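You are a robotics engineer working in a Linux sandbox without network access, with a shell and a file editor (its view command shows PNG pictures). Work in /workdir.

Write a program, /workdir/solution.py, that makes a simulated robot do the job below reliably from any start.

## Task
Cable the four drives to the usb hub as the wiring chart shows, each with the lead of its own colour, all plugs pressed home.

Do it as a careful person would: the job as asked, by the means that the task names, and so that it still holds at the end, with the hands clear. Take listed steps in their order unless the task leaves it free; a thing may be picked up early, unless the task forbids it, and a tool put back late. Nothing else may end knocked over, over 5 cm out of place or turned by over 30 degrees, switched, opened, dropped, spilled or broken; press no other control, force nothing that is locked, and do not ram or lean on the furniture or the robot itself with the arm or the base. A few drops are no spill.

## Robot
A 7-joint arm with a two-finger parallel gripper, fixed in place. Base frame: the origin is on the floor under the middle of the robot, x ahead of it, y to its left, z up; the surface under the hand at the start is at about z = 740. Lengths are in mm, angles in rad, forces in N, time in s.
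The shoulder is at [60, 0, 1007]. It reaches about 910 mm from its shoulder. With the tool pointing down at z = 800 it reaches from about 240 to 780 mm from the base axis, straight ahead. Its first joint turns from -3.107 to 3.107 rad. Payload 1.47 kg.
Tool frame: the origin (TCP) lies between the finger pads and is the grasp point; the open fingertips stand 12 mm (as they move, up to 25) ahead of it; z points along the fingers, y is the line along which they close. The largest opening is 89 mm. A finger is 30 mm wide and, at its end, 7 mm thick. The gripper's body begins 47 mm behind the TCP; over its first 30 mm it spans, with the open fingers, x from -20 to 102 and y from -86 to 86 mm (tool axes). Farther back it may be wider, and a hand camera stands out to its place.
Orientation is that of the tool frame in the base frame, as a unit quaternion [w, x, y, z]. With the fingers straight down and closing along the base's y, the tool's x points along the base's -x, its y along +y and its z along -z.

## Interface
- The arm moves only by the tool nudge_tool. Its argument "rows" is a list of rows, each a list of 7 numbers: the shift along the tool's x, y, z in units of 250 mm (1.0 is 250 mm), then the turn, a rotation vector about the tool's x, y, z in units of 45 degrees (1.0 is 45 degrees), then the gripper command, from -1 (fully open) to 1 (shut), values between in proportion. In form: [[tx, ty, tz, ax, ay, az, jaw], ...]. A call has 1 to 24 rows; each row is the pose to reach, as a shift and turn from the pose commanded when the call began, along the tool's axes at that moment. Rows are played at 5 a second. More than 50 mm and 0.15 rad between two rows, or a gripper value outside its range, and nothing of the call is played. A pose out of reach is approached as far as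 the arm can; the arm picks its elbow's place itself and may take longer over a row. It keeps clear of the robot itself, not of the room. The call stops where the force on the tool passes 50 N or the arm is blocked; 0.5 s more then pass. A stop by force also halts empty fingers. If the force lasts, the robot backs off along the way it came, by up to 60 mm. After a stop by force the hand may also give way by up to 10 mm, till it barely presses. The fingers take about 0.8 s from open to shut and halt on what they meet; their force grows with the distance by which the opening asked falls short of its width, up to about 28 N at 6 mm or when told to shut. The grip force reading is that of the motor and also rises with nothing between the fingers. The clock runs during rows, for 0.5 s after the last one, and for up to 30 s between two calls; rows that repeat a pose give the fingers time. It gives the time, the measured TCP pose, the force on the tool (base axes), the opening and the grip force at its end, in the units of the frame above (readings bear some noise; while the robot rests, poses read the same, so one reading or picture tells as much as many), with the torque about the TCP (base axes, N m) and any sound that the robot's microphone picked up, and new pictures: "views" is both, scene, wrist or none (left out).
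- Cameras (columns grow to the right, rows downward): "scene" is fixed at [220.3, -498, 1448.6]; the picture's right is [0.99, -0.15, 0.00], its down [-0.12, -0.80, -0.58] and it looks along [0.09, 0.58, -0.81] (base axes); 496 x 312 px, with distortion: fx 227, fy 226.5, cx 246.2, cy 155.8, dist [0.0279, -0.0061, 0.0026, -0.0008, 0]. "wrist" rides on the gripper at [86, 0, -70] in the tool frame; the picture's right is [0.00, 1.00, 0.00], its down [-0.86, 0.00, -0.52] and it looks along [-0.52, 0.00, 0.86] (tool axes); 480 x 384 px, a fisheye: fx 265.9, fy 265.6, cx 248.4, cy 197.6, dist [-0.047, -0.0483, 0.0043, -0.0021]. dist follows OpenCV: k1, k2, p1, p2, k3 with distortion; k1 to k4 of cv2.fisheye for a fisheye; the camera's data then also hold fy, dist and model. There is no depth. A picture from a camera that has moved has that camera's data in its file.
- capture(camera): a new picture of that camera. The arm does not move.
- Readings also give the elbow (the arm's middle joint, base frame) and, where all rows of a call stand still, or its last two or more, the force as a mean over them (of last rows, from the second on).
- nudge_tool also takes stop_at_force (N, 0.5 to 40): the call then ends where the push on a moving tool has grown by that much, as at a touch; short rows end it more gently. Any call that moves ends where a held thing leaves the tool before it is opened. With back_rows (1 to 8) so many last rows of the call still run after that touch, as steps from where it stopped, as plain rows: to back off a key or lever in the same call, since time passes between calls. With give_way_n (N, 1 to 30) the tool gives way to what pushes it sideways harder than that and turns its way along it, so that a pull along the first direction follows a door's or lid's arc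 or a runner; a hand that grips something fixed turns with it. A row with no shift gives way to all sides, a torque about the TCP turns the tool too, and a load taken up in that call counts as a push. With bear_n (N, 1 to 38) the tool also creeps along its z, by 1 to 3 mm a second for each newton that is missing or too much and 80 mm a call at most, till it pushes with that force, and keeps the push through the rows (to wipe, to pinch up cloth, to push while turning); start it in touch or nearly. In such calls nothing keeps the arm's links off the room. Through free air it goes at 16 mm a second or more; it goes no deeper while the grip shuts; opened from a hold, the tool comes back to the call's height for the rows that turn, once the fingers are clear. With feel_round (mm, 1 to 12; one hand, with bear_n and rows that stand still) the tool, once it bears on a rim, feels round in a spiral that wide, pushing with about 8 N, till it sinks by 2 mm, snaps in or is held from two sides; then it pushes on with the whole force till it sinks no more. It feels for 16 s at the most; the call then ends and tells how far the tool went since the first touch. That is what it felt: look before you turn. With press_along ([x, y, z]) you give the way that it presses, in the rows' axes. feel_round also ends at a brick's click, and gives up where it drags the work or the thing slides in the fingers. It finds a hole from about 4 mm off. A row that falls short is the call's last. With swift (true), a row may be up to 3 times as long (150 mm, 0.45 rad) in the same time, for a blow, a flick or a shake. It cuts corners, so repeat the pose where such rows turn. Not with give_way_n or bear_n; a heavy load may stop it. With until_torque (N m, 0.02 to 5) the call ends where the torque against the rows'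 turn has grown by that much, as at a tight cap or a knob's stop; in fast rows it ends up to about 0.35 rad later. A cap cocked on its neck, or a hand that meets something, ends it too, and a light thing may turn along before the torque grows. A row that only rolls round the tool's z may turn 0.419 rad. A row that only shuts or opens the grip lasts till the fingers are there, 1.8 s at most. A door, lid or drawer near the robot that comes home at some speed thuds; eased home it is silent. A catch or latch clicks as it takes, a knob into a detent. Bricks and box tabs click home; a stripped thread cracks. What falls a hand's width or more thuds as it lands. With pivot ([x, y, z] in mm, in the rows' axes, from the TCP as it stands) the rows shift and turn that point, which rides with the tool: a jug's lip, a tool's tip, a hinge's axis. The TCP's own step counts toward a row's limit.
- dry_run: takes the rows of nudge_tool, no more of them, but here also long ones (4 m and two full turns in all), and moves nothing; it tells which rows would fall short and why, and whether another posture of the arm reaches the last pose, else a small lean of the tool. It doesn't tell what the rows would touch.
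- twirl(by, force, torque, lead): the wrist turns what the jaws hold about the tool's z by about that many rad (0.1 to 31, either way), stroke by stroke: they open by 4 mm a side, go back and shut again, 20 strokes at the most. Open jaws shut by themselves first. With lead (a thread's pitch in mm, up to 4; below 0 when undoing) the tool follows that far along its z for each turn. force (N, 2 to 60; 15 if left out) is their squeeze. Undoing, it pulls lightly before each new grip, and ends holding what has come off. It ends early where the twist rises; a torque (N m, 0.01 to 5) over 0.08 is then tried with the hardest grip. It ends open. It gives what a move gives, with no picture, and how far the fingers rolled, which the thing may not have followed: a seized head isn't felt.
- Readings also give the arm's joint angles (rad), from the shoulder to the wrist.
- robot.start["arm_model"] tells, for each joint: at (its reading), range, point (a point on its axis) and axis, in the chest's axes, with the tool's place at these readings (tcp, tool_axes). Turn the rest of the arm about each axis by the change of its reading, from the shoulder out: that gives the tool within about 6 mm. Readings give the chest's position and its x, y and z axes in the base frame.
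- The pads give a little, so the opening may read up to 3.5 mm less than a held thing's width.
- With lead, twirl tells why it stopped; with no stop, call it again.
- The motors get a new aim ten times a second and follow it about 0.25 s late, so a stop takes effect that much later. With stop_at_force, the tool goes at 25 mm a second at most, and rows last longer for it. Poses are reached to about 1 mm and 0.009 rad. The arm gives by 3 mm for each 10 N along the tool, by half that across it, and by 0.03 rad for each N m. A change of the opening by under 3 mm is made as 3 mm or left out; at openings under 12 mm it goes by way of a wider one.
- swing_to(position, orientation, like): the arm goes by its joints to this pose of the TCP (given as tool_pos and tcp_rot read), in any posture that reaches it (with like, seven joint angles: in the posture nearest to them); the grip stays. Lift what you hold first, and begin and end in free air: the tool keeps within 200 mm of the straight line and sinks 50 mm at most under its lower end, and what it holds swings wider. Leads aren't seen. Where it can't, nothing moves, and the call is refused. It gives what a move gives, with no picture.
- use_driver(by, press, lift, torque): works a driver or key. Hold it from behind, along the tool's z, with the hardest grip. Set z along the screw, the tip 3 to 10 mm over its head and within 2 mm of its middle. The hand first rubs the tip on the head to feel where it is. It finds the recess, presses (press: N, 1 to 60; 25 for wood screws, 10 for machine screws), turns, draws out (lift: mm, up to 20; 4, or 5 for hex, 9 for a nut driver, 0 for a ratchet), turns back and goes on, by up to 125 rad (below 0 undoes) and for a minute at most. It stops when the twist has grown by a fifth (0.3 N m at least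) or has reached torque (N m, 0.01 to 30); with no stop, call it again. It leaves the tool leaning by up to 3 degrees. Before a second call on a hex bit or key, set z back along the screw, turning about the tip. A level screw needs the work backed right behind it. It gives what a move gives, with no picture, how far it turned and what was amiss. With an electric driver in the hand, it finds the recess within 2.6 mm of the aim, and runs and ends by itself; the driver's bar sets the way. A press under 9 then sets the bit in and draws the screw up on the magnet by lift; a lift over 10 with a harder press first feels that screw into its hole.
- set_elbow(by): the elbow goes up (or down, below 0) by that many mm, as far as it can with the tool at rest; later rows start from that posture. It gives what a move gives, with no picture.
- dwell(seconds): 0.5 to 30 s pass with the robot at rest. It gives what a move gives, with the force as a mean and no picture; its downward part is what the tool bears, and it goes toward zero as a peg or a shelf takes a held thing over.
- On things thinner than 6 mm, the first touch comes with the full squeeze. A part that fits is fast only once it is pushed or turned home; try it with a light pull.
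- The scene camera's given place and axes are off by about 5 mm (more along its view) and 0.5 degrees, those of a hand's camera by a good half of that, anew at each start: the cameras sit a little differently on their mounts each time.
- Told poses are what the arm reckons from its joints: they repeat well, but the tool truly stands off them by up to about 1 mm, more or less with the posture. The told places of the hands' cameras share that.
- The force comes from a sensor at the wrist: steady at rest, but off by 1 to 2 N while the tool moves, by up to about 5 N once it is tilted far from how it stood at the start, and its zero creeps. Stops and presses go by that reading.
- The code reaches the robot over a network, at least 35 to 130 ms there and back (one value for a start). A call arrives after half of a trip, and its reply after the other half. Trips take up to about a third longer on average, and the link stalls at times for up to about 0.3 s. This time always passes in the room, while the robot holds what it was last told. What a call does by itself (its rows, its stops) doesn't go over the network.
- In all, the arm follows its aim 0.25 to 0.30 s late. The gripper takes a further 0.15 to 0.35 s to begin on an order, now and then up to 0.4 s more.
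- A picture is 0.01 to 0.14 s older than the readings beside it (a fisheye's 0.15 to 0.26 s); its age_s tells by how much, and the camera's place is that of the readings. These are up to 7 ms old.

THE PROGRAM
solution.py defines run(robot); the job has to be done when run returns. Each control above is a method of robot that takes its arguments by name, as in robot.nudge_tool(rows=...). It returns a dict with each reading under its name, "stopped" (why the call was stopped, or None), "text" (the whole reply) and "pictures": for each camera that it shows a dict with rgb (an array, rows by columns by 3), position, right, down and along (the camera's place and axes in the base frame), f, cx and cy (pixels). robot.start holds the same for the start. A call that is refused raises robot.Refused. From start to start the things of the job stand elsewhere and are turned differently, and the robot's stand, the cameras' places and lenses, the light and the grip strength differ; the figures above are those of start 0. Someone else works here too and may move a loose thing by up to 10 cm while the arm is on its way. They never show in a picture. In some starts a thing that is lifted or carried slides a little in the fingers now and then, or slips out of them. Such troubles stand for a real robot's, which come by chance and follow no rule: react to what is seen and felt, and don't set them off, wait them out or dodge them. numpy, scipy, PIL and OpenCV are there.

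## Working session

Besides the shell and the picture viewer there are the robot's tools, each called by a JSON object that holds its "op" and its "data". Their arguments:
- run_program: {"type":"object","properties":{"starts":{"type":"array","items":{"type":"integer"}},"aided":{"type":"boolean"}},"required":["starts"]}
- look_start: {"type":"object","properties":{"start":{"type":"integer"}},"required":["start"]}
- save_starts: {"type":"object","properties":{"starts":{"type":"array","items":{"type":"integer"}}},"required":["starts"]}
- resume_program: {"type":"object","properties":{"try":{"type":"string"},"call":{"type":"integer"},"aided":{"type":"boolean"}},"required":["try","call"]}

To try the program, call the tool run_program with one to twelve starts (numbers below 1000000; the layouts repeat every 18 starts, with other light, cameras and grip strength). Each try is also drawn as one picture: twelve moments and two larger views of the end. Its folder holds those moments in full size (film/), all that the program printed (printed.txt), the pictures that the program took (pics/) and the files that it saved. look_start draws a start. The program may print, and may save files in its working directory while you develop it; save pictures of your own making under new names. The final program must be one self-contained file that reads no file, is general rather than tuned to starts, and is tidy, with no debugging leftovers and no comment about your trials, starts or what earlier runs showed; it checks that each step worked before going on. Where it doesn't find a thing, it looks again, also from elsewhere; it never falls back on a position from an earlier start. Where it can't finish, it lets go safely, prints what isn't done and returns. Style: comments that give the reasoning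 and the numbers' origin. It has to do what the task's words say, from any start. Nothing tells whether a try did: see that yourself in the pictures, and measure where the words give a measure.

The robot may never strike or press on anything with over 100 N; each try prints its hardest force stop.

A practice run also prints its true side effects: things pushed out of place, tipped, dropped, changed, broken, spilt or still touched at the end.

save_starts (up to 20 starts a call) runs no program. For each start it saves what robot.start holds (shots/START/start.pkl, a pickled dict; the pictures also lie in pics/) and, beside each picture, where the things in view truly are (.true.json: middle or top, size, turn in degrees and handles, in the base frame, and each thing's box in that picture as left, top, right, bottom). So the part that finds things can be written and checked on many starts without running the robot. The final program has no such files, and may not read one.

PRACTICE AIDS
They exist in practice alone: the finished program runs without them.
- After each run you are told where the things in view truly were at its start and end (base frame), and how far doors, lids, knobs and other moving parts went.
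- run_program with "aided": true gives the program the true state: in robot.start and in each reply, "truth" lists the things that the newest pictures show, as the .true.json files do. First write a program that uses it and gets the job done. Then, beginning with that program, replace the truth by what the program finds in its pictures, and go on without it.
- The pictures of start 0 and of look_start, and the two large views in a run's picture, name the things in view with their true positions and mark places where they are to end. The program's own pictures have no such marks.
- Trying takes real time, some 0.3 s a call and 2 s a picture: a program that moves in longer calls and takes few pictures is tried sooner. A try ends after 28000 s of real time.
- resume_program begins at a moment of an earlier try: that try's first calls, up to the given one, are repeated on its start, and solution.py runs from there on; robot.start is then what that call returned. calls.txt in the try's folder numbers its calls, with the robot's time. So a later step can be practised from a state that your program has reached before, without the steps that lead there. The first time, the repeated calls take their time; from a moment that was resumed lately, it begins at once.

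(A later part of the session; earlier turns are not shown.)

```bash
cd /workdir && cat src/a_head.py src/f_job.py
```

```text
"""Cable four drives to a USB hub as the wiring chart shows."""
import collections
import dataclasses
import functools
import itertools

import cv2
import numpy as np
from scipy.optimize import least_squares
from scipy.sparse.csgraph import minimum_spanning_tree, shortest_path
from scipy.spatial import cKDTree, distance_matrix
from scipy.spatial.transform import Rotation
from scipy.special import erf

UP = np.array([0.0, 0.0, 1.0])
COLOURS = ("red", "yellow", "green", "blue")

# Sizes of the things (mm), measured in close pictures and by touch.
TABLE_Z = 740.0                             # as told; refined from the ports' height
HUB_SIZE = (176.0, 90.0, 48.0)
HUB_MIDDLE = 4.5                            # the hub's middle lies so far behind its ports
DRIVE_SIZE = (21.0, 112.0, 90.0)            # the height is that over the table
RACK_SIZE = (176.0, 124.0, 40.0)
BANK_MIDDLE = 32.3                          # the drives' middle lies so far behind their ports
PORT_X = np.array([-63.0, -21.0, 21.0, 63.0])   # same pitch on the hub and on the bank
DIGIT_Y, DIGIT_HEIGHT = -26.0, 14.5         # the numbers printed before the hub's ports
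# White print at each port (a number, a drive's label): how far behind it, and half its field's size.
PRINT = {"hub": (DIGIT_Y, 10, 10), "bank": (54.5, 8, 27)}
SHELL, BODY, NECK = 10.0, 24.0, 10.0        # a plug's three stiff parts, from its tip
PLUG_LENGTH = SHELL + BODY + NECK
PLUG_WIDTH, PLUG_THICK, NECK_WIDTH = 16.0, 9.0, 6.0
SHELL_HALF = np.array([2.25, 6.0])          # half the shell's thickness and width
# A plug's axes start at its tip: x is the way it points, y its width, z its thickness.
PLUG_MIDDLE = np.array([-SHELL - BODY / 2, 0.0, 0.0])
PLUG_TAIL = np.array([-PLUG_LENGTH, 0.0, 0.0])
CABLE_RADIUS = 2.0
CABLE_REACH = 215.0                         # of its 290 mm, what is left between two tight bends
# A lead with one plug in a port has dragged the other to so far off, with its tail raised by this angle.
LANDING = {"hub": (240.0, 0.3), "bank": (195.0, 0.45)}
HANG = 450.0                                # held so high, a lead hangs clear of the table and the hub
CABLE_TOP = 210.0                           # how high over the table a plugged lead can arch

# The hand, in tool axes.
FINGER_TIP, FINGER_HALF = 24.8, 15.0        # fingertips at small openings; half a finger's width
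FULL_GAP = 89.0
GRASP_PLAY = 12.0                           # the fingers come down so much wider than the plug
TIP_CLEARANCE = 0.7                         # and shut so far over the table
GRIP_PLAY = 1.2                             # shut on a plug, their opening reads within this of its width
CABLE_GAP = 20.0                            # their opening for a cable, whose place is less sure
CAMERA_AT = np.array([86.0, 0.0, -70.0])
HOVER = 20.0                                # a plug is carried to so far over a port that is clear
SKIM = 3.0                                  # its tip goes sideways at this height, too low for a cable to get under it
MOST_SINK = SHELL + 1.5                     # a plug that is still straight in the fingers has snapped in by then
TWIST = 0.12                                # rad between tries at a port, which jams a plug turned by over half that
FINE = 0.5                                  # mm between samples where a place has to be exact
MOST_PULL = 7.0                             # N; bending a cable aside takes up to 5, so beyond this it is caught
LEAST_HOLD = 5.0                            # N; as told, the slackest port lets its plug slide up from this pull on
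FULL_PUSH = 42.0                            # N; ports take 11 to 39, and the robot stops at 50
GIVE = 0.7                                  # mm that the aim must go on for each N of push


class Trouble(Exception):
    """A step did not work; the text says what was seen or felt."""


# ---------------------------------------------------------------- geometry

def unit(v):
    v = np.asarray(v, float)
    return v / (np.linalg.norm(v, axis=-1, keepdims=True) + 1e-12)


def turn(rotation_vector):
    return Rotation.from_rotvec(rotation_vector).as_matrix()


def level(heading):
    return np.array([np.cos(heading), np.sin(heading), 0.0])


def heading_of(v):
    return float(np.arctan2(v[1], v[0]))


def wrap(angle):
    return (angle + np.pi) % (2 * np.pi) - np.pi


def crossing(a, b, c, d):
    """Whether the lines a-b and c-d cross, seen from above."""
    return bool(np.cross(b - a, c - a)[2] * np.cross(b - a, d - a)[2] < 0 > np.cross(d - c, a - c)[2] * np.cross(d - c, b - c)[2])


def leaning(heading, lean):
    """Tool axes with the camera toward `heading`, the fingers `lean` degrees from down toward it."""
    ahead, a = level(heading), np.radians(lean)
    x, z = ahead * np.cos(a) + UP * np.sin(a), ahead * np.sin(a) - UP * np.cos(a)
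    return np.column_stack([x, np.cross(z, x), z])


class Pose:
    """A place p and axes R (its columns x, y, z)."""

    def __init__(self, p, R):
        self.p, self.R = np.array(p, float), np.array(R, float)
        self.x, self.y, self.z = self.R.T

    @staticmethod
    def flat(p, heading):
        return Pose(p, np.column_stack([level(heading), level(heading + np.pi / 2), UP]))

    def at(self, local):
        return np.asarray(local, float) @ self.R.T + self.p

    def local(self, points):
        return (np.asarray(points, float) - self.p) @ self.R

    def shifted(self, by):
        return Pose(self.p + by, self.R)

    def turned(self, rotation_vector, about):
        R = turn(rotation_vector)
        return Pose(about + R @ (self.p - about), R @ self.R)

    def inverse(self):
        return Pose(-self.R.T @ self.p, self.R.T)

    def __matmul__(self, other):
        return Pose(self.at(other.p), self.R @ other.R)


class Box:
    """The space from `low` to `high` in the axes of `pose`."""

    def __init__(self, low, high, pose=Pose(np.zeros(3), np.eye(3))):
        self.low, self.high, self.pose = np.array(low, float), np.array(high, float), pose

    def distance(self, points):
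        """Signed: below zero inside."""
        local = self.pose.local(points)
        out = np.maximum(self.low - local, local - self.high)
        most = np.maximum(np.maximum(out[..., 0], out[..., 1]), out[..., 2])
        out = np.maximum(out, 0)
        return np.sqrt(np.einsum("...i,...i", out, out)) + np.minimum(most, 0)

    def corners(self):
        return self.pose.at(list(itertools.product(*zip(self.low, self.high))))

    def range_from(self, eye, rays, grown):
        """How far each ray goes till it meets the box, made larger by `grown` (inf: it misses)."""
        start, way = self.pose.local(eye), (rays @ self.pose.R).T + 1e-12
        a, b = (self.low - grown - start)[:, None] / way, (self.high + grown - start)[:, None] / way
        enter, leave = np.minimum(a, b).max(axis=0), np.maximum(a, b).min(axis=0)
        return np.where((enter < leave) & (enter > 0), enter, np.inf)


PLUG_BODY = Box((-SHELL - BODY, -PLUG_WIDTH / 2, -PLUG_THICK / 2), (-SHELL, PLUG_WIDTH / 2, PLUG_THICK / 2))
PLUG_CORNERS = np.vstack([PLUG_BODY.corners(), Box((-SHELL, *-SHELL_HALF[::-1]), (0, *SHELL_HALF[::-1])).corners()])


def hand_balls(gap):
    """The hand as balls (x, y, z, radius) in tool axes; the first FINGER_BALLS are the fingers."""
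    def pair(xs, y, zs, radius):
        return [(x, side * y, z, radius) for x in xs for z in zs for side in (-1, 1)]

    return np.array(pair((-11.5, -4, 4, 11.5), gap / 2 + 3.5, (21.3, 13), 3.5)
                    + pair((-9, 0, 9), gap / 2 + 6, (2, -9), 6.5)
                    + pair((-7, 7), gap / 2 + 12, (-21,), 11) + pair((-6, 6), gap / 2 + 26, (-38,), 12)   # knuckles
                    + pair((-12, 12), 46, (-55,), 8) + pair((0,), 14, (-67,), 21) + pair((0,), 40, (-67,), 21)
                    + pair((0,), 24, (-110,), 38) + [(0, 0, z, 43) for z in (-155, -200, -245)]          # wrist
                    + pair((86,), 10, (-72,), 21) + [(65, 0, -110, 16), (-48, 0, -100, 15)])             # camera, connector


FINGER_BALLS = 28


# ---------------------------------------------------------------- the job

# Outlooks round the bench: the camera's place in site axes, the tool's heading and its lean.
SURVEY = [((-220, 0, 300), 90, 30), ((-160, 190, 300), 90, 15), ((0, 150, 380), 90, 15),
          ((160, 190, 300), 90, 15), ((220, 0, 300), 90, 30), ((0, -20, 380), 90, 30)]
# Where the tip is tried, in mm along and across the row, and at how many twists. A port's mouth
# catches it from 1.5 mm off.
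PECKS = ((0, 0, 9), (2.2, 0, 7), (-2.2, 0, 7), (0, -2, 5), (0, 2, 5))
PRESSES = ((22, 0), (32, 1.6), (FULL_PUSH, 3.3))    # N, and how far the tip must have sunk before
MOST_STEPS = 50                                     # about ten are needed when all goes well
MOST_PRESSES = 4                                    # tries at pushing home a plug that is already in its port


class Peck:
    """One try at a port, on whose mouth the plug's tip should stand with the hand at `aim`."""

    def __init__(self, arm, port, aim):
        self.arm, self.port, self.aim = arm, port, aim
        self.twist = 0.0
        self.depths = {}                            # for each twist, how far a light push sank the tip
        self.free = self.touched = None             # the force reading before the touch, and the hand's pose at it
        self.home = False                           # the plug snapped in and then withstood a harder push

    def seat(self, twists, count):
        """Gives whether the plug is now in the port; if not, it is lifted again."""
        arm = self.arm
        arm.snapped = False
        self.touch_down()
        folded = self.sunk(self.aim) > SHELL / 2    # a straight plug meets the rim or the port's springs sooner
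        if not folded:
            self.search(twists, count)
            folded = self.sunk(self.aim) > MOST_SINK
        inside = arm.snapped
        if inside:                                  # the snap comes up to 3 mm before the end
            arm.snapped = False
            self.home = arm.push(min((arm.force - self.free)[2] + 10, FULL_PUSH), self.free, arm.pose.p)
            DBG('     after', round(self.sunk(), 1), (arm.force - self.free) @ self.port.R, arm.gap)
        else:                                       # part way in, it withstands a light pull
            arm.ease()
            inside = arm.shift(UP * (self.sunk(self.aim) + 6), step=1.5, stop_at_force=4) and self.sunk() > 3
            if inside: DBG('     UNHEARD', round(self.sunk(), 1))
        arm.ease()
        if folded and not inside:
            arm.tugged = True                       # it may have levered its neighbours
            raise Trouble("the plug has tipped over in the fingers")
        return inside

    def touch_down(self):
        arm, aim = self.arm, self.aim
        arm.reach(Pose([*aim.p[:2], max(aim.p[2] + SKIM, arm.pose.p[2])], aim.R))
        self.free = arm.force
        arm.touch(aim.p - UP * 10 - arm.pose.p)
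        DBG('    touch', (arm.pose.p - aim.p) @ self.port.R, 'free', self.free)
        self.touched = Pose([*arm.pose.p[:2], min(arm.pose.p[2], aim.p[2])], aim.R)    # any higher, it was a cable

    def sunk(self, since=None):
        return (since or self.touched).p[2] - self.arm.pose.p[2]

    def blocked(self):
        """Whether the tip stays so high that a cable must lie under it."""
        return len(self.depths) > 2 and max(self.depths.values()) < -1.2

    def twisted(self):
        return self.touched.turned(UP * self.twist, self.port.p)

    def press(self, force):
        straight = self.arm.push(force, self.free, np.r_[self.twisted().p[:2], self.aim.p[2]])
        DBG('    ', force, 'sink', round(self.sunk(), 1), (self.arm.force - self.free) @ self.port.R, self.arm.gap, self.arm.snapped)
        return straight

    def search(self, twists, count):
        """The plug may sit rolled in the fingers, so it is tried at up to `count` twists till the
        mouth catches it, and then at those round the twist that let it sink deepest."""
        arm, depths = self.arm, self.depths
        while self.press(12) and not arm.snapped:
            depths[self.twist] = self.sunk()
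            deepest, rim = max(depths, key=depths.get), np.clip(min(depths.values()), -0.8, 0.3)
            if self.sunk() > max(rim + 0.6, depths[deepest] - 0.5):
                for force, depth in PRESSES:
                    if arm.snapped or self.sunk() < rim + depth or not self.press(force):
                        break
            caught = depths[deepest] > rim + 1.1    # a tip on the rim does not sink so far
            middle = deepest if caught else 0.0
            left = [twist for twist in twists if twist not in depths
                    and (abs(twist - middle) < 2.5 * TWIST if caught else len(depths) < count)]
            if arm.snapped or not left or self.blocked():
                return
            below = -UP * (self.sunk() + 2)         # twisted under more than a light push, the tip walks off
            arm.move(self.twisted().shifted(below), step=8)
            self.twist = min(left, key=lambda twist: abs(twist - middle) + 0.1 * abs(twist) + 0.01 * abs(twist - self.twist))
            DBG('    twist', round(self.twist, 2))
            arm.move(self.twisted().shifted(below))


class Job:
    def __init__(self, robot):
        self.robot, self.arm, self.kinematics = robot, Arm(robot), Kinematics(robot.start)
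        self.mount = np.zeros(6)
        self.bench = self.planner = None
        self.brushed = np.zeros(3)                  # where the hand last was close to a raised cable
        self.doubted = set()                        # the seats whose plugs may stand short of home
        self.tried = [collections.Counter() for _ in COLOURS]       # so that what has not helped is not chosen again and again

    # -- moving and looking

    def here(self):
        return Stand(self.arm.pose, self.arm.joints)

    def most_pull(self, lead):
        """How hard the hand may pull with the lead of that colour in it. A lead that is in the hub
        drags it along from 5 N on; more than that is only risked once gentler tries have failed."""
        return min(4 + 0.5 * self.tried[lead]["any"], MOST_PULL) if (lead, "hub") in self.bench.seated else MOST_PULL

    def swing(self, stand, lead=None):
        """Go straight to a stand. With a lead in the hand, or where one may have caught on it, go
        slowly and by feel: nothing must be dragged, and a hanging plug must not be set swinging."""
        arm, planner, most_pull = self.arm, self.planner, self.most_pull(lead)

        def wary(goal):
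            return lead is not None or np.linalg.norm(arm.pose.p - self.brushed) < 120 or planner.brushes(self.here(), goal, arm.gap)

        for station in self.kinematics.stations(self.here(), stand, 0.8 if wary(stand) else np.inf):
            before, pull = arm.pose, arm.pull
            if planner.brushes(self.here(), station, arm.gap):
                self.brushed = before.p
< truncated lines 302-471 >
...(rise)
        self.arm.reach(goal)
        seen = self.sight_plug(plug, colour)
        pinch = PLUG_TAIL + [NECK / 2, 0, 0] if hold.by_neck else PLUG_MIDDLE
        moved = seen.at(pinch) - plug.at(pinch)
        self.arm.reach(goal.shifted(moved))
        self.arm.grip(0)
        held = self.arm.pose.inverse() @ plug.shifted(moved)
        DBG('  gripped', self.arm.gap, DBG_HELD(self.arm.pose @ held, colour))
        self.check_grip(hold)
        self.bench.cables[colour] = np.zeros((0, 3))
        return Pose(held.p * [1, 0, 1], hold.plug.R)        # the pads centre and square it

    def approach(self, goal):
        if self.arm.move(goal, step=5, stop_at_force=6) and np.linalg.norm(self.arm.pose.p - goal.p) > 2.5:
            raise Trouble("the hand met something")

    def sight_plug(self, plug, colour, needed=False):
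        """Where the plug is now. One picture shows no depth, so its height and tilt are kept. Near
        the fingers it may be hidden; unless a sight is `needed`, it is then taken to have stayed."""
        fit = PlugFit([self.picture()], colour, plug.at(PLUG_MIDDLE))
        if not needed and not fit.shows(plug):
            DBG('  hidden')
            return plug
        return self.confirmed(fit.refine(fit.nearest(plug), np.eye(3)[:2], UP), colour)

    def sight_twice(self, plug, colour):
        """The plug's place and tilt, from rolling the hand to either side."""
        middle, views = self.arm.aim, []
        for angle in (0.35, -0.35):
            self.approach(middle @ Pose(np.zeros(3), turn(UP * angle)))
            views.append(self.picture())
        self.approach(middle)
        fit, ground = PlugFit(views, colour, plug.at(PLUG_MIDDLE)), self.bench.ground(plug.p) if self.bench.resting(plug) else None
        starts = [fit.nearest(plug.turned(angle * level(heading_of(plug.x) + np.pi / 2), plug.p)) for angle in (0, -0.35)]
        return self.confirmed(max(fit.refine(start, np.eye(3), [start.y, start.z], ground) for start in starts), colour)

    @staticmethod
    def confirmed(match, colour):
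        DBG('  close', round(match.overlap, 2), DBG_PLUG(match.plug, colour))
        if match.overlap < 0.42:                    # a bare cable scores under 0.3, a plug seen end-on about 0.5
            raise Trouble(f"the {COLOURS[colour]} plug was not where it had been seen")
        return match.plug

    def check_grip(self, hold):
        if abs(self.arm.gap - hold.width) > GRIP_PLAY:
            raise Trouble(f"the fingers are {self.arm.gap:.0f} mm apart, not {hold.width:.0f} mm as on a plug")

    def carry(self, step, halts, goal, least_gap):
        """Lift the held plug and take it by the halts to the stand `goal`."""
        arm = self.arm
        tied, anchor = bool(self.bench.fixed_end(step.colour)), self.anchor(step.plug, step.colour)
        stopped = arm.shift(unit(2 * UP - arm.pose.z) * 30, step=4, stop_at_force=6)
        if stopped:
            raise Trouble(f"the {COLOURS[step.colour]} lead was not lifted ({stopped})")
        for stand in [*halts, goal]:
            if step.away is not None:               # the lead hangs, and at last lies where it was let down
                at_port = np.linalg.norm(stand.pose.p - step.goal.pose.p) < 50
                anchor = bend_of(self.planner.landed(step.colour, step.name, step.away)) if at_port else None
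            self.travel(stand, step.colour, hold=step.hold, anchor=anchor, pull_cost=1.0 if tied else 0.1)
            if arm.gap < least_gap:
                raise Trouble(f"the {COLOURS[step.colour]} plug slipped: the fingers are {arm.gap:.0f} mm apart")
            DBG_CARRY(self, step)

    def lay_down(self, step, halts, stand):
        self.carry(step, halts, self.planner.beside(stand, stand.pose.shifted(UP * 25)), CABLE_RADIUS)
        self.arm.touch(-UP * 27, step=3)
        self.arm.shift(UP * 1.5)

    def put_back(self, step, halts):
        """Take a lead back the way it came. Failing that, lower it where it is rather than drop it."""
        arm = self.arm
        passed = np.argmin([np.linalg.norm(stand.pose.p - arm.pose.p) for stand in [step.grasp, *halts, step.goal]])
        try:
            self.lay_down(step, halts[:passed][::-1], step.grasp)
        except Trouble as trouble:
            DBG('TROUBLE put back', trouble)
            print(f"The lead was not put back: {trouble}.")
            if arm.gap > CABLE_RADIUS:
                arm.shift(-UP * max(arm.pose.p[2] - self.bench.ground(arm.pose.p) - 80, 1), stop_at_force=4)

    def fetch(self, colour):
        """Draw a lead out to the side by its cable, for a plug that is hidden or cannot be taken."""
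        pinch, top, end = self.planner.fetching(colour)
        self.arm.grip(CABLE_GAP)
        self.travel(self.planner.beside(pinch, stand_off(pinch.pose)))
        self.approach(pinch.pose.shifted(UP * 4))
        self.arm.touch(pinch.pose.p - self.arm.aim.p)
        self.arm.grip(0)
        if self.arm.gap < CABLE_RADIUS:
            raise Trouble(f"the {COLOURS[colour]} cable was missed")
        self.swing(top, colour)
        self.swing(end, colour)

    def insert(self, step, halts, held):
        """Set the held plug into its port and press it in."""
        arm, port = self.arm, self.bench.port(step.colour, step.name)
        tool = step.goal.pose @ step.hold.plug @ held.inverse()
        entry, *spares = self.planner.entries(step.colour, tool, port)
        self.carry(step, halts, self.planner.beside(step.goal, tool.shifted(entry)), step.hold.width - GRIP_PLAY)
        self.approach(tool.shifted([*entry[:2], SKIM]))
        twists = self.planner.twists(tool.shifted(-UP * SHELL), port)
        pecks = list(PECKS[:None if step.hold.by_neck else 3])      # each try tilts a plug that is held by its body
        while pecks:
            along, across, count = pecks[0]
            # A tip that is off along the row is so in part because the plug is tilted in the fingers.
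            peck = Peck(arm, port, tool.turned(-port.y * along / 80, port.p).shifted(port.R @ [along, across, 0]))
            DBG('  peck', along, across, count, round(min(twists), 2), round(max(twists), 2))
            arm.move(peck.aim.shifted(UP * SKIM), step=4, stop_at_force=5)
            self.check_grip(step.hold)
            if peck.seat(twists, count):
                self.bench.seated.add((step.colour, step.name))
                if not (peck.home and step.hold.by_neck):           # fingers on the body may have slid down onto the housing
                    self.doubted.add((step.colour, step.name))
                return
            DBG_SHOT()
            if peck.blocked() and spares:           # let the cable spring up, and come down elsewhere
                entry = spares.pop(0)
                DBG('  BLOCKED', entry @ port.R)
                for shift in (UP * entry[2], entry, [*entry[:2], SKIM]):
                    self.approach(tool.shifted(shift))
            else:
                pecks.pop(0)
        raise Trouble(f"the {COLOURS[step.colour]} plug did not go in")

    def press_home(self, colour, name):
        """Take a plug that is in its port by the neck, and push it down with the full force. Only
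        friction holds it there, so it can stick short or be drawn up a little; that makes no sound
        and hardly shows in a picture."""
        arm, tried = self.arm, self.tried[colour]
        tried["press", name] += 1
        hold, stand = self.planner.pressing(colour, name, tried)
        tried[hold] += 1
        DBG('DO', COLOURS[colour], 'Press' + name, hold, name, round(stand.cost, 1))
        arm.grip(hold.opening)
        self.travel(self.planner.beside(stand, stand_off(stand.pose)))
        for rise in (1, 4, 7):                      # a plug that stands high is at first caught by its body
            arm.grip(hold.opening)
            self.approach(stand.pose.shifted(UP * rise))
            arm.reach(stand.pose.shifted(UP * rise))
            free = arm.force
            arm.grip(0)
            DBG('    press grip', rise, arm.gap, free, arm.force)
            if arm.gap < hold.opening - GRASP_PLAY - GRIP_PLAY:
                break
        if arm.gap < CABLE_RADIUS:
            self.bench.strays += 1
            raise Trouble(f"the {COLOURS[colour]} plug was not found in its port")
        # Once, the fingers may shift as they slide off a cable that they have caught too.
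        straight = any(arm.push(FULL_PUSH, free, arm.pose.p) for _ in range(2))
        rise = arm.pose.p[2] - stand.pose.p[2]
        DBG('    pressed', straight, round(rise, 1), arm.force - free, arm.gap)
        arm.ease()
        if not straight or not -4 < rise < 2:       # else the fingers are not on the shoulders of a plug that is home
            raise Trouble(f"the {COLOURS[colour]} plug was not felt to be home")
        self.doubted.remove((colour, name))

    def let_go(self):
        """Open a little, back out the way the hand points, and rise over the cables. Where one of
        them holds the hand down, give it slack and slide out from under it."""
        arm = self.arm
        if arm.gap < PLUG_WIDTH + 4:
            arm.grip(PLUG_WIDTH + 6)
        height = self.bench.table + CABLE_TOP + FINGER_TIP
        if arm.pose.p[2] > height - 30:
            return
        arm.shift(-arm.pose.z * 70, step=5, stop_at_force=6)
        low, ahead = arm.pose, unit(np.cross(arm.pose.y, UP))
        for aside in (0 * UP, ahead, -ahead, low.y, -low.y):
            arm.move(low.shifted(60 * aside), step=5, stop_at_force=6)
            if not arm.shift(UP * max(height - arm.pose.p[2], 1), step=8, stop_at_force=6):
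                return
            DBG('  withdrawn: held down', arm.force, self.bench.site.local(arm.pose.p))
            arm.shift(UP * (low.p[2] - arm.pose.p[2]), step=8, stop_at_force=10)

    # -- choosing what to do

    def anchor(self, plug, colour):
        """Where the lead's other end is."""
        others = [other for other in [self.bench.fixed_end(colour), *self.bench.plugs[colour]] if other and other is not plug]
        return bend_of(others[0]) if others else bend_of(plug) - plug.x * CABLE_REACH

    def step_for(self, colour, bound):
        """The best next step for a lead. Laying a plug down elsewhere first is slow to plan, so that
        is only looked into where it might cost less than `bound` and the other steps."""
        bench, planner, tried = self.bench, self.planner, self.tried[colour]
        begun = bool(bench.fixed_end(colour))
        bias = -18 * begun + 1.5 * tried["any"]     # finish a lead before the next one lands on it
        best = Step(bias + (14 if begun else 25) + 3 * tried["fetch"], colour)
        seatings = planner.next_seatings(colour) if bench.plugs[colour] else []
        plugs = [(plug, planner.grasps(plug, colour)) for plug in bench.plugs[colour][:2 - begun]]
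        for _, grasps in plugs:
            for hold, grasp in grasps.items():
                grasp.cost += 1.5 * tried[hold]
        for staged, (plug, grasps) in itertools.product((False, True), plugs):
            extra = bias + staged * (3 + 3 * begun + 2 * tried["stage"])
            if grasps and extra + cheapest(grasps.values()).cost + 2 * staged < min(bound, best.cost):
                anchor = self.anchor(plug, colour)
                step = planner.staging(colour, plug, seatings, grasps, anchor) if staged else planner.insertion(seatings, grasps, anchor)
                DBG2('  option', COLOURS[colour], staged, bench.site.local(plug.p).round(), step and (round(step.cost + extra, 1), step.hold, step.name))
                if step and step.cost + extra < best.cost:
                    best = dataclasses.replace(step, cost=step.cost + extra, plug=plug)
        return best

    def choose(self):
        best = None
        for colour in sorted(range(4), key=lambda c: len(self.bench.open_ports(c))):
            if self.bench.open_ports(colour) and (not best or best.cost > 0):
                best = cheapest([best, self.step_for(colour, best.cost if best else np.inf)])
        return best

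    def advance(self):
        step = self.choose()
        colour, tried = step.colour, self.tried[step.colour]
        tried.update(["any", step.hold, step.name or ("stage" if step.plug else "fetch")])
        if not step.plug:
            DBG('DO', COLOURS[colour], 'Fetch - fetch way 0')
            self.fetch(colour)
            return
        DBG('DO', COLOURS[colour], step.name or 'Stage', step.hold, 'direct', round(step.cost, 1), 'way', round((step.goal.pose @ step.hold.plug).z @ self.bench.site.x))
        halts = self.planner.halts(step)
        held = self.take(step.plug, colour, step.hold, step.grasp)
        try:
            if step.name:
                self.insert(step, halts, held)
                tried.clear()
            else:
                self.planner.laid.append((colour, (step.goal.pose @ step.hold.plug).p))
                self.lay_down(step, halts, step.goal)
                tried["any"] -= 1
        except Trouble:
            if self.arm.gap > CABLE_RADIUS:         # the lead is still in the fingers
                self.put_back(step, halts)
            raise

    def get_ready(self):
        for aside in (0, -60, 60, 0):
            try:
                return self.find_bench(aside)
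            except Trouble as trouble:
                DBG('TROUBLE', trouble)
                print(f"Looking again: {trouble}.")
                if self.bench:
                    self.let_go()
                self.bench = None
        return None

    def work(self):
        self.get_ready()
        if not self.bench:
            print("Not done: the hub, the drives and the chart were not found, so nothing was plugged in.")
            return
        worked = True
        for steps_left in range(MOST_STEPS, -1, -1):
            try:
                self.survey(elsewhere=not worked)
                doubted = [(colour, name) for colour, name in self.doubted if self.tried[colour]["press", name] < MOST_PRESSES]
                DBG_HEIGHTS()
                if not steps_left or len(self.bench.seated) == 8 and not doubted:
                    break
                if doubted:
                    self.press_home(*min(doubted))
                else:
                    self.advance()
                worked = True
            except Trouble as trouble:
                DBG('TROUBLE', trouble, trouble.__context__ or '')
                DBG_SHOT()
                print(f"Trying again: {trouble}.")
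                worked = False
            self.let_go()
        self.let_go()
        missing = [f"{COLOURS[colour]} lead to the {name}" for colour in range(4) for name in self.bench.open_ports(colour)]
        missing += [f"last push on the {COLOURS[colour]} plug in the {name}" for colour, name in sorted(self.doubted)]
        print(f"Not done: {', '.join(missing)}." if missing else "All eight plugs are home.")


def run(robot):
    Job(robot).work()
```

```bash
cd /workdir && sed -n 120,300p src/f_job.py
```

```text
            return lead is not None or np.linalg.norm(arm.pose.p - self.brushed) < 120 or planner.brushes(self.here(), goal, arm.gap)

        for station in self.kinematics.stations(self.here(), stand, 0.8 if wary(stand) else np.inf):
            before, pull = arm.pose, arm.pull
            if planner.brushes(self.here(), station, arm.gap):
                self.brushed = before.p
            stopped = arm.creep_to(station, most_pull) if wary(station) else arm.swing_to(station)
            if stopped or arm.pull > max(most_pull, pull + 1):
                DBG('  PULL', arm.force, stopped, self.bench.site.local(arm.pose.p))
                arm.move(before, stop_at_force=10)
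                raise Trouble(f"a move ended early ({stopped or 'something held the hand back'})")
            if np.linalg.norm(arm.pose.p - station.pose.p) > 25:
                raise Trouble("a pose was not reached")

    def travel(self, stand, lead=None, **carrying):
        for halt in self.planner.route(self.here(), stand, self.arm.gap, **carrying):
            self.swing(halt, lead)

    def picture(self):
        view = View(self.robot.capture(camera="wrist")["pictures"]["wrist"], self.mount)
        if self.bench and self.bench.chart:
            self.bench.shade(view, self.arm.pose, self.arm.gap)
        return view

    def look(self, place, heading, lean):
        """A picture from about `place` (site axes), with the tool's heading and lean in degrees."""
        site = self.bench.site
        ahead = heading_of(site.x) + np.radians(heading)
        eye, wanted = site.at(place), leaning(ahead, lean)
        sight = leaning(ahead, lean - 25)[:, 2]     # about the picture's middle; it keeps pointing at the same spot
        changes = list(itertools.product((0, -50, 50), (0, -50, -100, 50, 100), (0, 50), (0, -35, 35)))
        poses = []
        for *shift, turned in changes:
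            R = turn(np.cross(site.R @ shift, sight) / place[2]) @ turn(sight * np.radians(turned)) @ wanted
            poses.append(Pose(eye + site.R @ shift - R @ CAMERA_AT, R))
        return self.look_from(self.planner.pick(poses, FULL_GAP, 0.01 * np.abs(changes).sum(axis=1)))

    def look_from(self, stand):
        self.travel(stand)
        if self.arm.gap < FULL_GAP - 5:
            self.arm.grip(FULL_GAP)                 # open fingers hide least
        self.arm.tare()
        return self.picture()

    def look_round(self, outlooks):
        """Pictures from those of the outlooks that can be reached."""
        views = []
        for outlook in outlooks:
            try:
                views.append(self.look(*outlook))
            except Trouble as trouble:
                DBG('TROUBLE look', outlook, trouble)
                print(f"A view was left out: {trouble}.")
        if len(views) <= len(outlooks) / 2:
            raise Trouble("too few of the places to look from were reached")
        return views

    # -- getting to know the bench

    def set_rows(self, rows):
        self.bench = Bench(rows)
        self.planner = Planner(self.kinematics, self.bench)

    def find_bench(self, aside):
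        """Find the hub and the drives, calibrate the hand camera on their ports, and read the
        chart. `aside` shifts the first looks, for another try."""
        scene = View(self.robot.capture(camera="scene")["pictures"]["scene"])
        score, bank = find_bank(scene, Pose.flat([200, 0, TABLE_Z + DRIVE_SIZE[2]], 0), 650, range(-180, 0, 15))
        if score < 0.3:
            raise Trouble("the drives were not seen")
        self.set_rows({"hub": Pose(bank.at([0, -110, HUB_SIZE[2] - DRIVE_SIZE[2]]), bank.R), "bank": bank})
        overview = self.look((aside, 70, 340), 90, 20)
        _, bank = find_bank(overview, bank, 100, range(-20, 21, 4))
        _, hub = find_hub(overview, self.bench.rows["hub"], 120, range(-24, 25, 3))
        bank_score, bank = find_marks(overview, bank, PORTS, 20, range(-12, 13))
        hub_score, hub = find_marks(overview, hub, PORTS, 5, range(-3, 4))
        DBG('scores', np.round([score, bank_score, hub_score], 2).tolist())
        if min(bank_score, hub_score) < 0.35:
            raise Trouble("the ports were not seen")
        self.set_rows({"hub": hub, "bank": bank})
        chart_views = self.look_round([((x + aside, 130, 400), 90, 55) for x in (90, 0, -90)])
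        # The mount shows in views from opposite headings, from near and far, and at the picture's rim.
        views = [overview] + self.look_round([((0, 50, 270), 180, 25), ((-150, 50, 210), 180, -20),
                                              ((150, 50, 210), 0, -20), ((0, 50, 270), 0, 25)])
        rise = self.feel_hub_top() - hub.p[2]
        views.append(self.picture())
        round_views = self.look_round(SURVEY)
        self.mount, rows, miss = calibrate(views + round_views, {name: row.shifted(UP * rise) for name, row in self.bench.rows.items()})
        DBG('calibrated', self.mount, round(miss, 2), 'rise', round(rise, 1))
        if miss > 1:
            raise Trouble("the views of the ports do not agree")
        for view in chart_views:
            view.remount(self.mount)
        self.set_rows(rows)
        self.bench.note_prints(round_views)
        self.bench.read_drives(overview)
        self.bench.chart, self.bench.port_of["hub"] = read_chart(chart_views, rows["bank"])

    def feel_hub_top(self):
        """Its height by a light touch, which is surer than the pictures' depth."""
        hub = self.bench.rows["hub"]
        self.arm.grip(PLUG_WIDTH)
        poses = [Pose(hub.at([0, -15, FINGER_TIP + 12]), leaning(heading_of(hub.x) + turned, 0)) for turned in (1.0, 1.5, 2.0)]
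        self.travel(self.planner.pick(poses, PLUG_WIDTH, [0, 0, 0]))
        if not self.arm.touch(-UP * 24):
            raise Trouble("the hub's top was not felt")
        top = self.arm.pose.p[2] - FINGER_TIP
        self.arm.shift(UP * 20)
        self.arm.grip(FULL_GAP)
        return top

    def survey(self, elsewhere):
        """Look at the whole bench from all round and note where everything is now. If the free
        end of a lead that has been begun is not seen, look again from other places."""
        bench = self.bench
        first = int(np.argmin([np.linalg.norm(bench.site.at(place) - self.arm.pose.p) for place, _, _ in SURVEY]))
        views = self.look_round([(place + elsewhere * self.planner.dice.uniform(-50, 50, 3) * [1, 1, 0], *angles)
                                 for place, *angles in SURVEY[first:] + SURVEY[:first]])
        bench.update(views, self.arm.pops)
        self.doubted = {seat for seat in bench.seated if seat in self.doubted or self.arm.tugged}
        self.arm.pops, self.arm.tugged = 0, False
        DBG_SURVEY(self, views)
        if not elsewhere and any(len(bench.open_ports(c)) == 1 and not bench.plugs[c] for c in range(4)):
            self.survey(True)
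            return
        for colour in range(4):
            if len(bench.open_ports(colour)) == 1 and bench.plugs[colour]:
                bench.plugs[colour] = [self.inspect(bench.plugs[colour][0], colour, views)]

    def inspect(self, plug, colour, views):
        """The pose of a plug that its arched cable may have tilted and rolled. Only low views from its
        sides show that well; they are taken through the open fingers, 50 degrees off the tool's axis."""
        middle, near = plug.at(PLUG_MIDDLE), []
        changes = list(itertools.product((0, -0.4, 0.4, -0.8, 0.8), (0, -10, -20), (0, -10, 8), (0, 40, 80)))
        for side in (1, -1):
            poses = []
            for turned, steeper, wider, farther in changes:
                heading = heading_of(plug.x) + side * np.pi / 2 + turned
                R = leaning(heading, wider - steeper - 15)
                poses.append(Pose(middle - leaning(heading, -65 - steeper)[:, 2] * (200 + farther) - R @ CAMERA_AT, R))
            try:
                near.append(self.look_from(self.planner.pick(poses, FULL_GAP, np.abs(changes) @ [1, 0.06, 0.01, 0.01], 3)))
            except Trouble as trouble:
                DBG('TROUBLE inspect', trouble)
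                print(f"A view was left out: {trouble}.")
        if not near:
            return plug
        fit = PlugFit(near + views, colour, middle)
        match = self.bench.right_way_round(near + views, colour, plug, functools.partial(self.bench.pin_down, fit))
        DBG('  inspected', len(near), round(match.overlap, 2), DBG_PLUG(match.plug, colour, 8), 'FLIPPED' * bool(match.plug.x @ plug.x < 0))
        return match.plug if match.overlap > 0.55 else plug

    # -- handling a plug

    def take(self, plug, colour, hold, stand):
        """Grip a plug about in the given hold. Gives its pose in the hand."""
        def tool():
            return self.planner.off_ground(plug @ hold.tool, hold.opening, plug)

        self.arm.grip(hold.opening)
        self.travel(self.planner.beside(stand, stand_off(stand.pose)))
        plug = self.sight_plug(plug, colour, True) if self.bench.resting(plug) else self.sight_twice(plug, colour)
        before = plug
        for distance in (28, 10):                   # nearer pictures tell more
            self.approach(stand_off(tool(), distance))
            plug = self.sight_plug(plug, colour)
        if plug.x[2] < -0.5 or plug.x[2] < -0.1 and np.linalg.norm(plug.p - before.p) > 3:
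            plug = self.sight_twice(plug, colour)   # the hand may have pushed the cable, which tilts the plug
        goal = tool()
        self.approach(goal.shifted(UP * 1.5))
        if self.planner.headroom(goal, hold.opening, plug) < 2:
            # Touching the table tells just how deep the plug will sit in the fingers.
            self.arm.touch(goal.p - UP * 6 - self.arm.aim.p)
            DBG('  touched', self.arm.pose.p - goal.p)
            rise = UP * np.clip(self.planner.headroom(self.arm.pose, hold.opening, plug), -2, 2)
            goal, plug = goal.shifted(rise), plug.shifted(rise)
        self.arm.reach(goal)
        seen = self.sight_plug(plug, colour)
        pinch = PLUG_TAIL + [NECK / 2, 0, 0] if hold.by_neck else PLUG_MIDDLE
        moved = seen.at(pinch) - plug.at(pinch)
        self.arm.reach(goal.shifted(moved))
```

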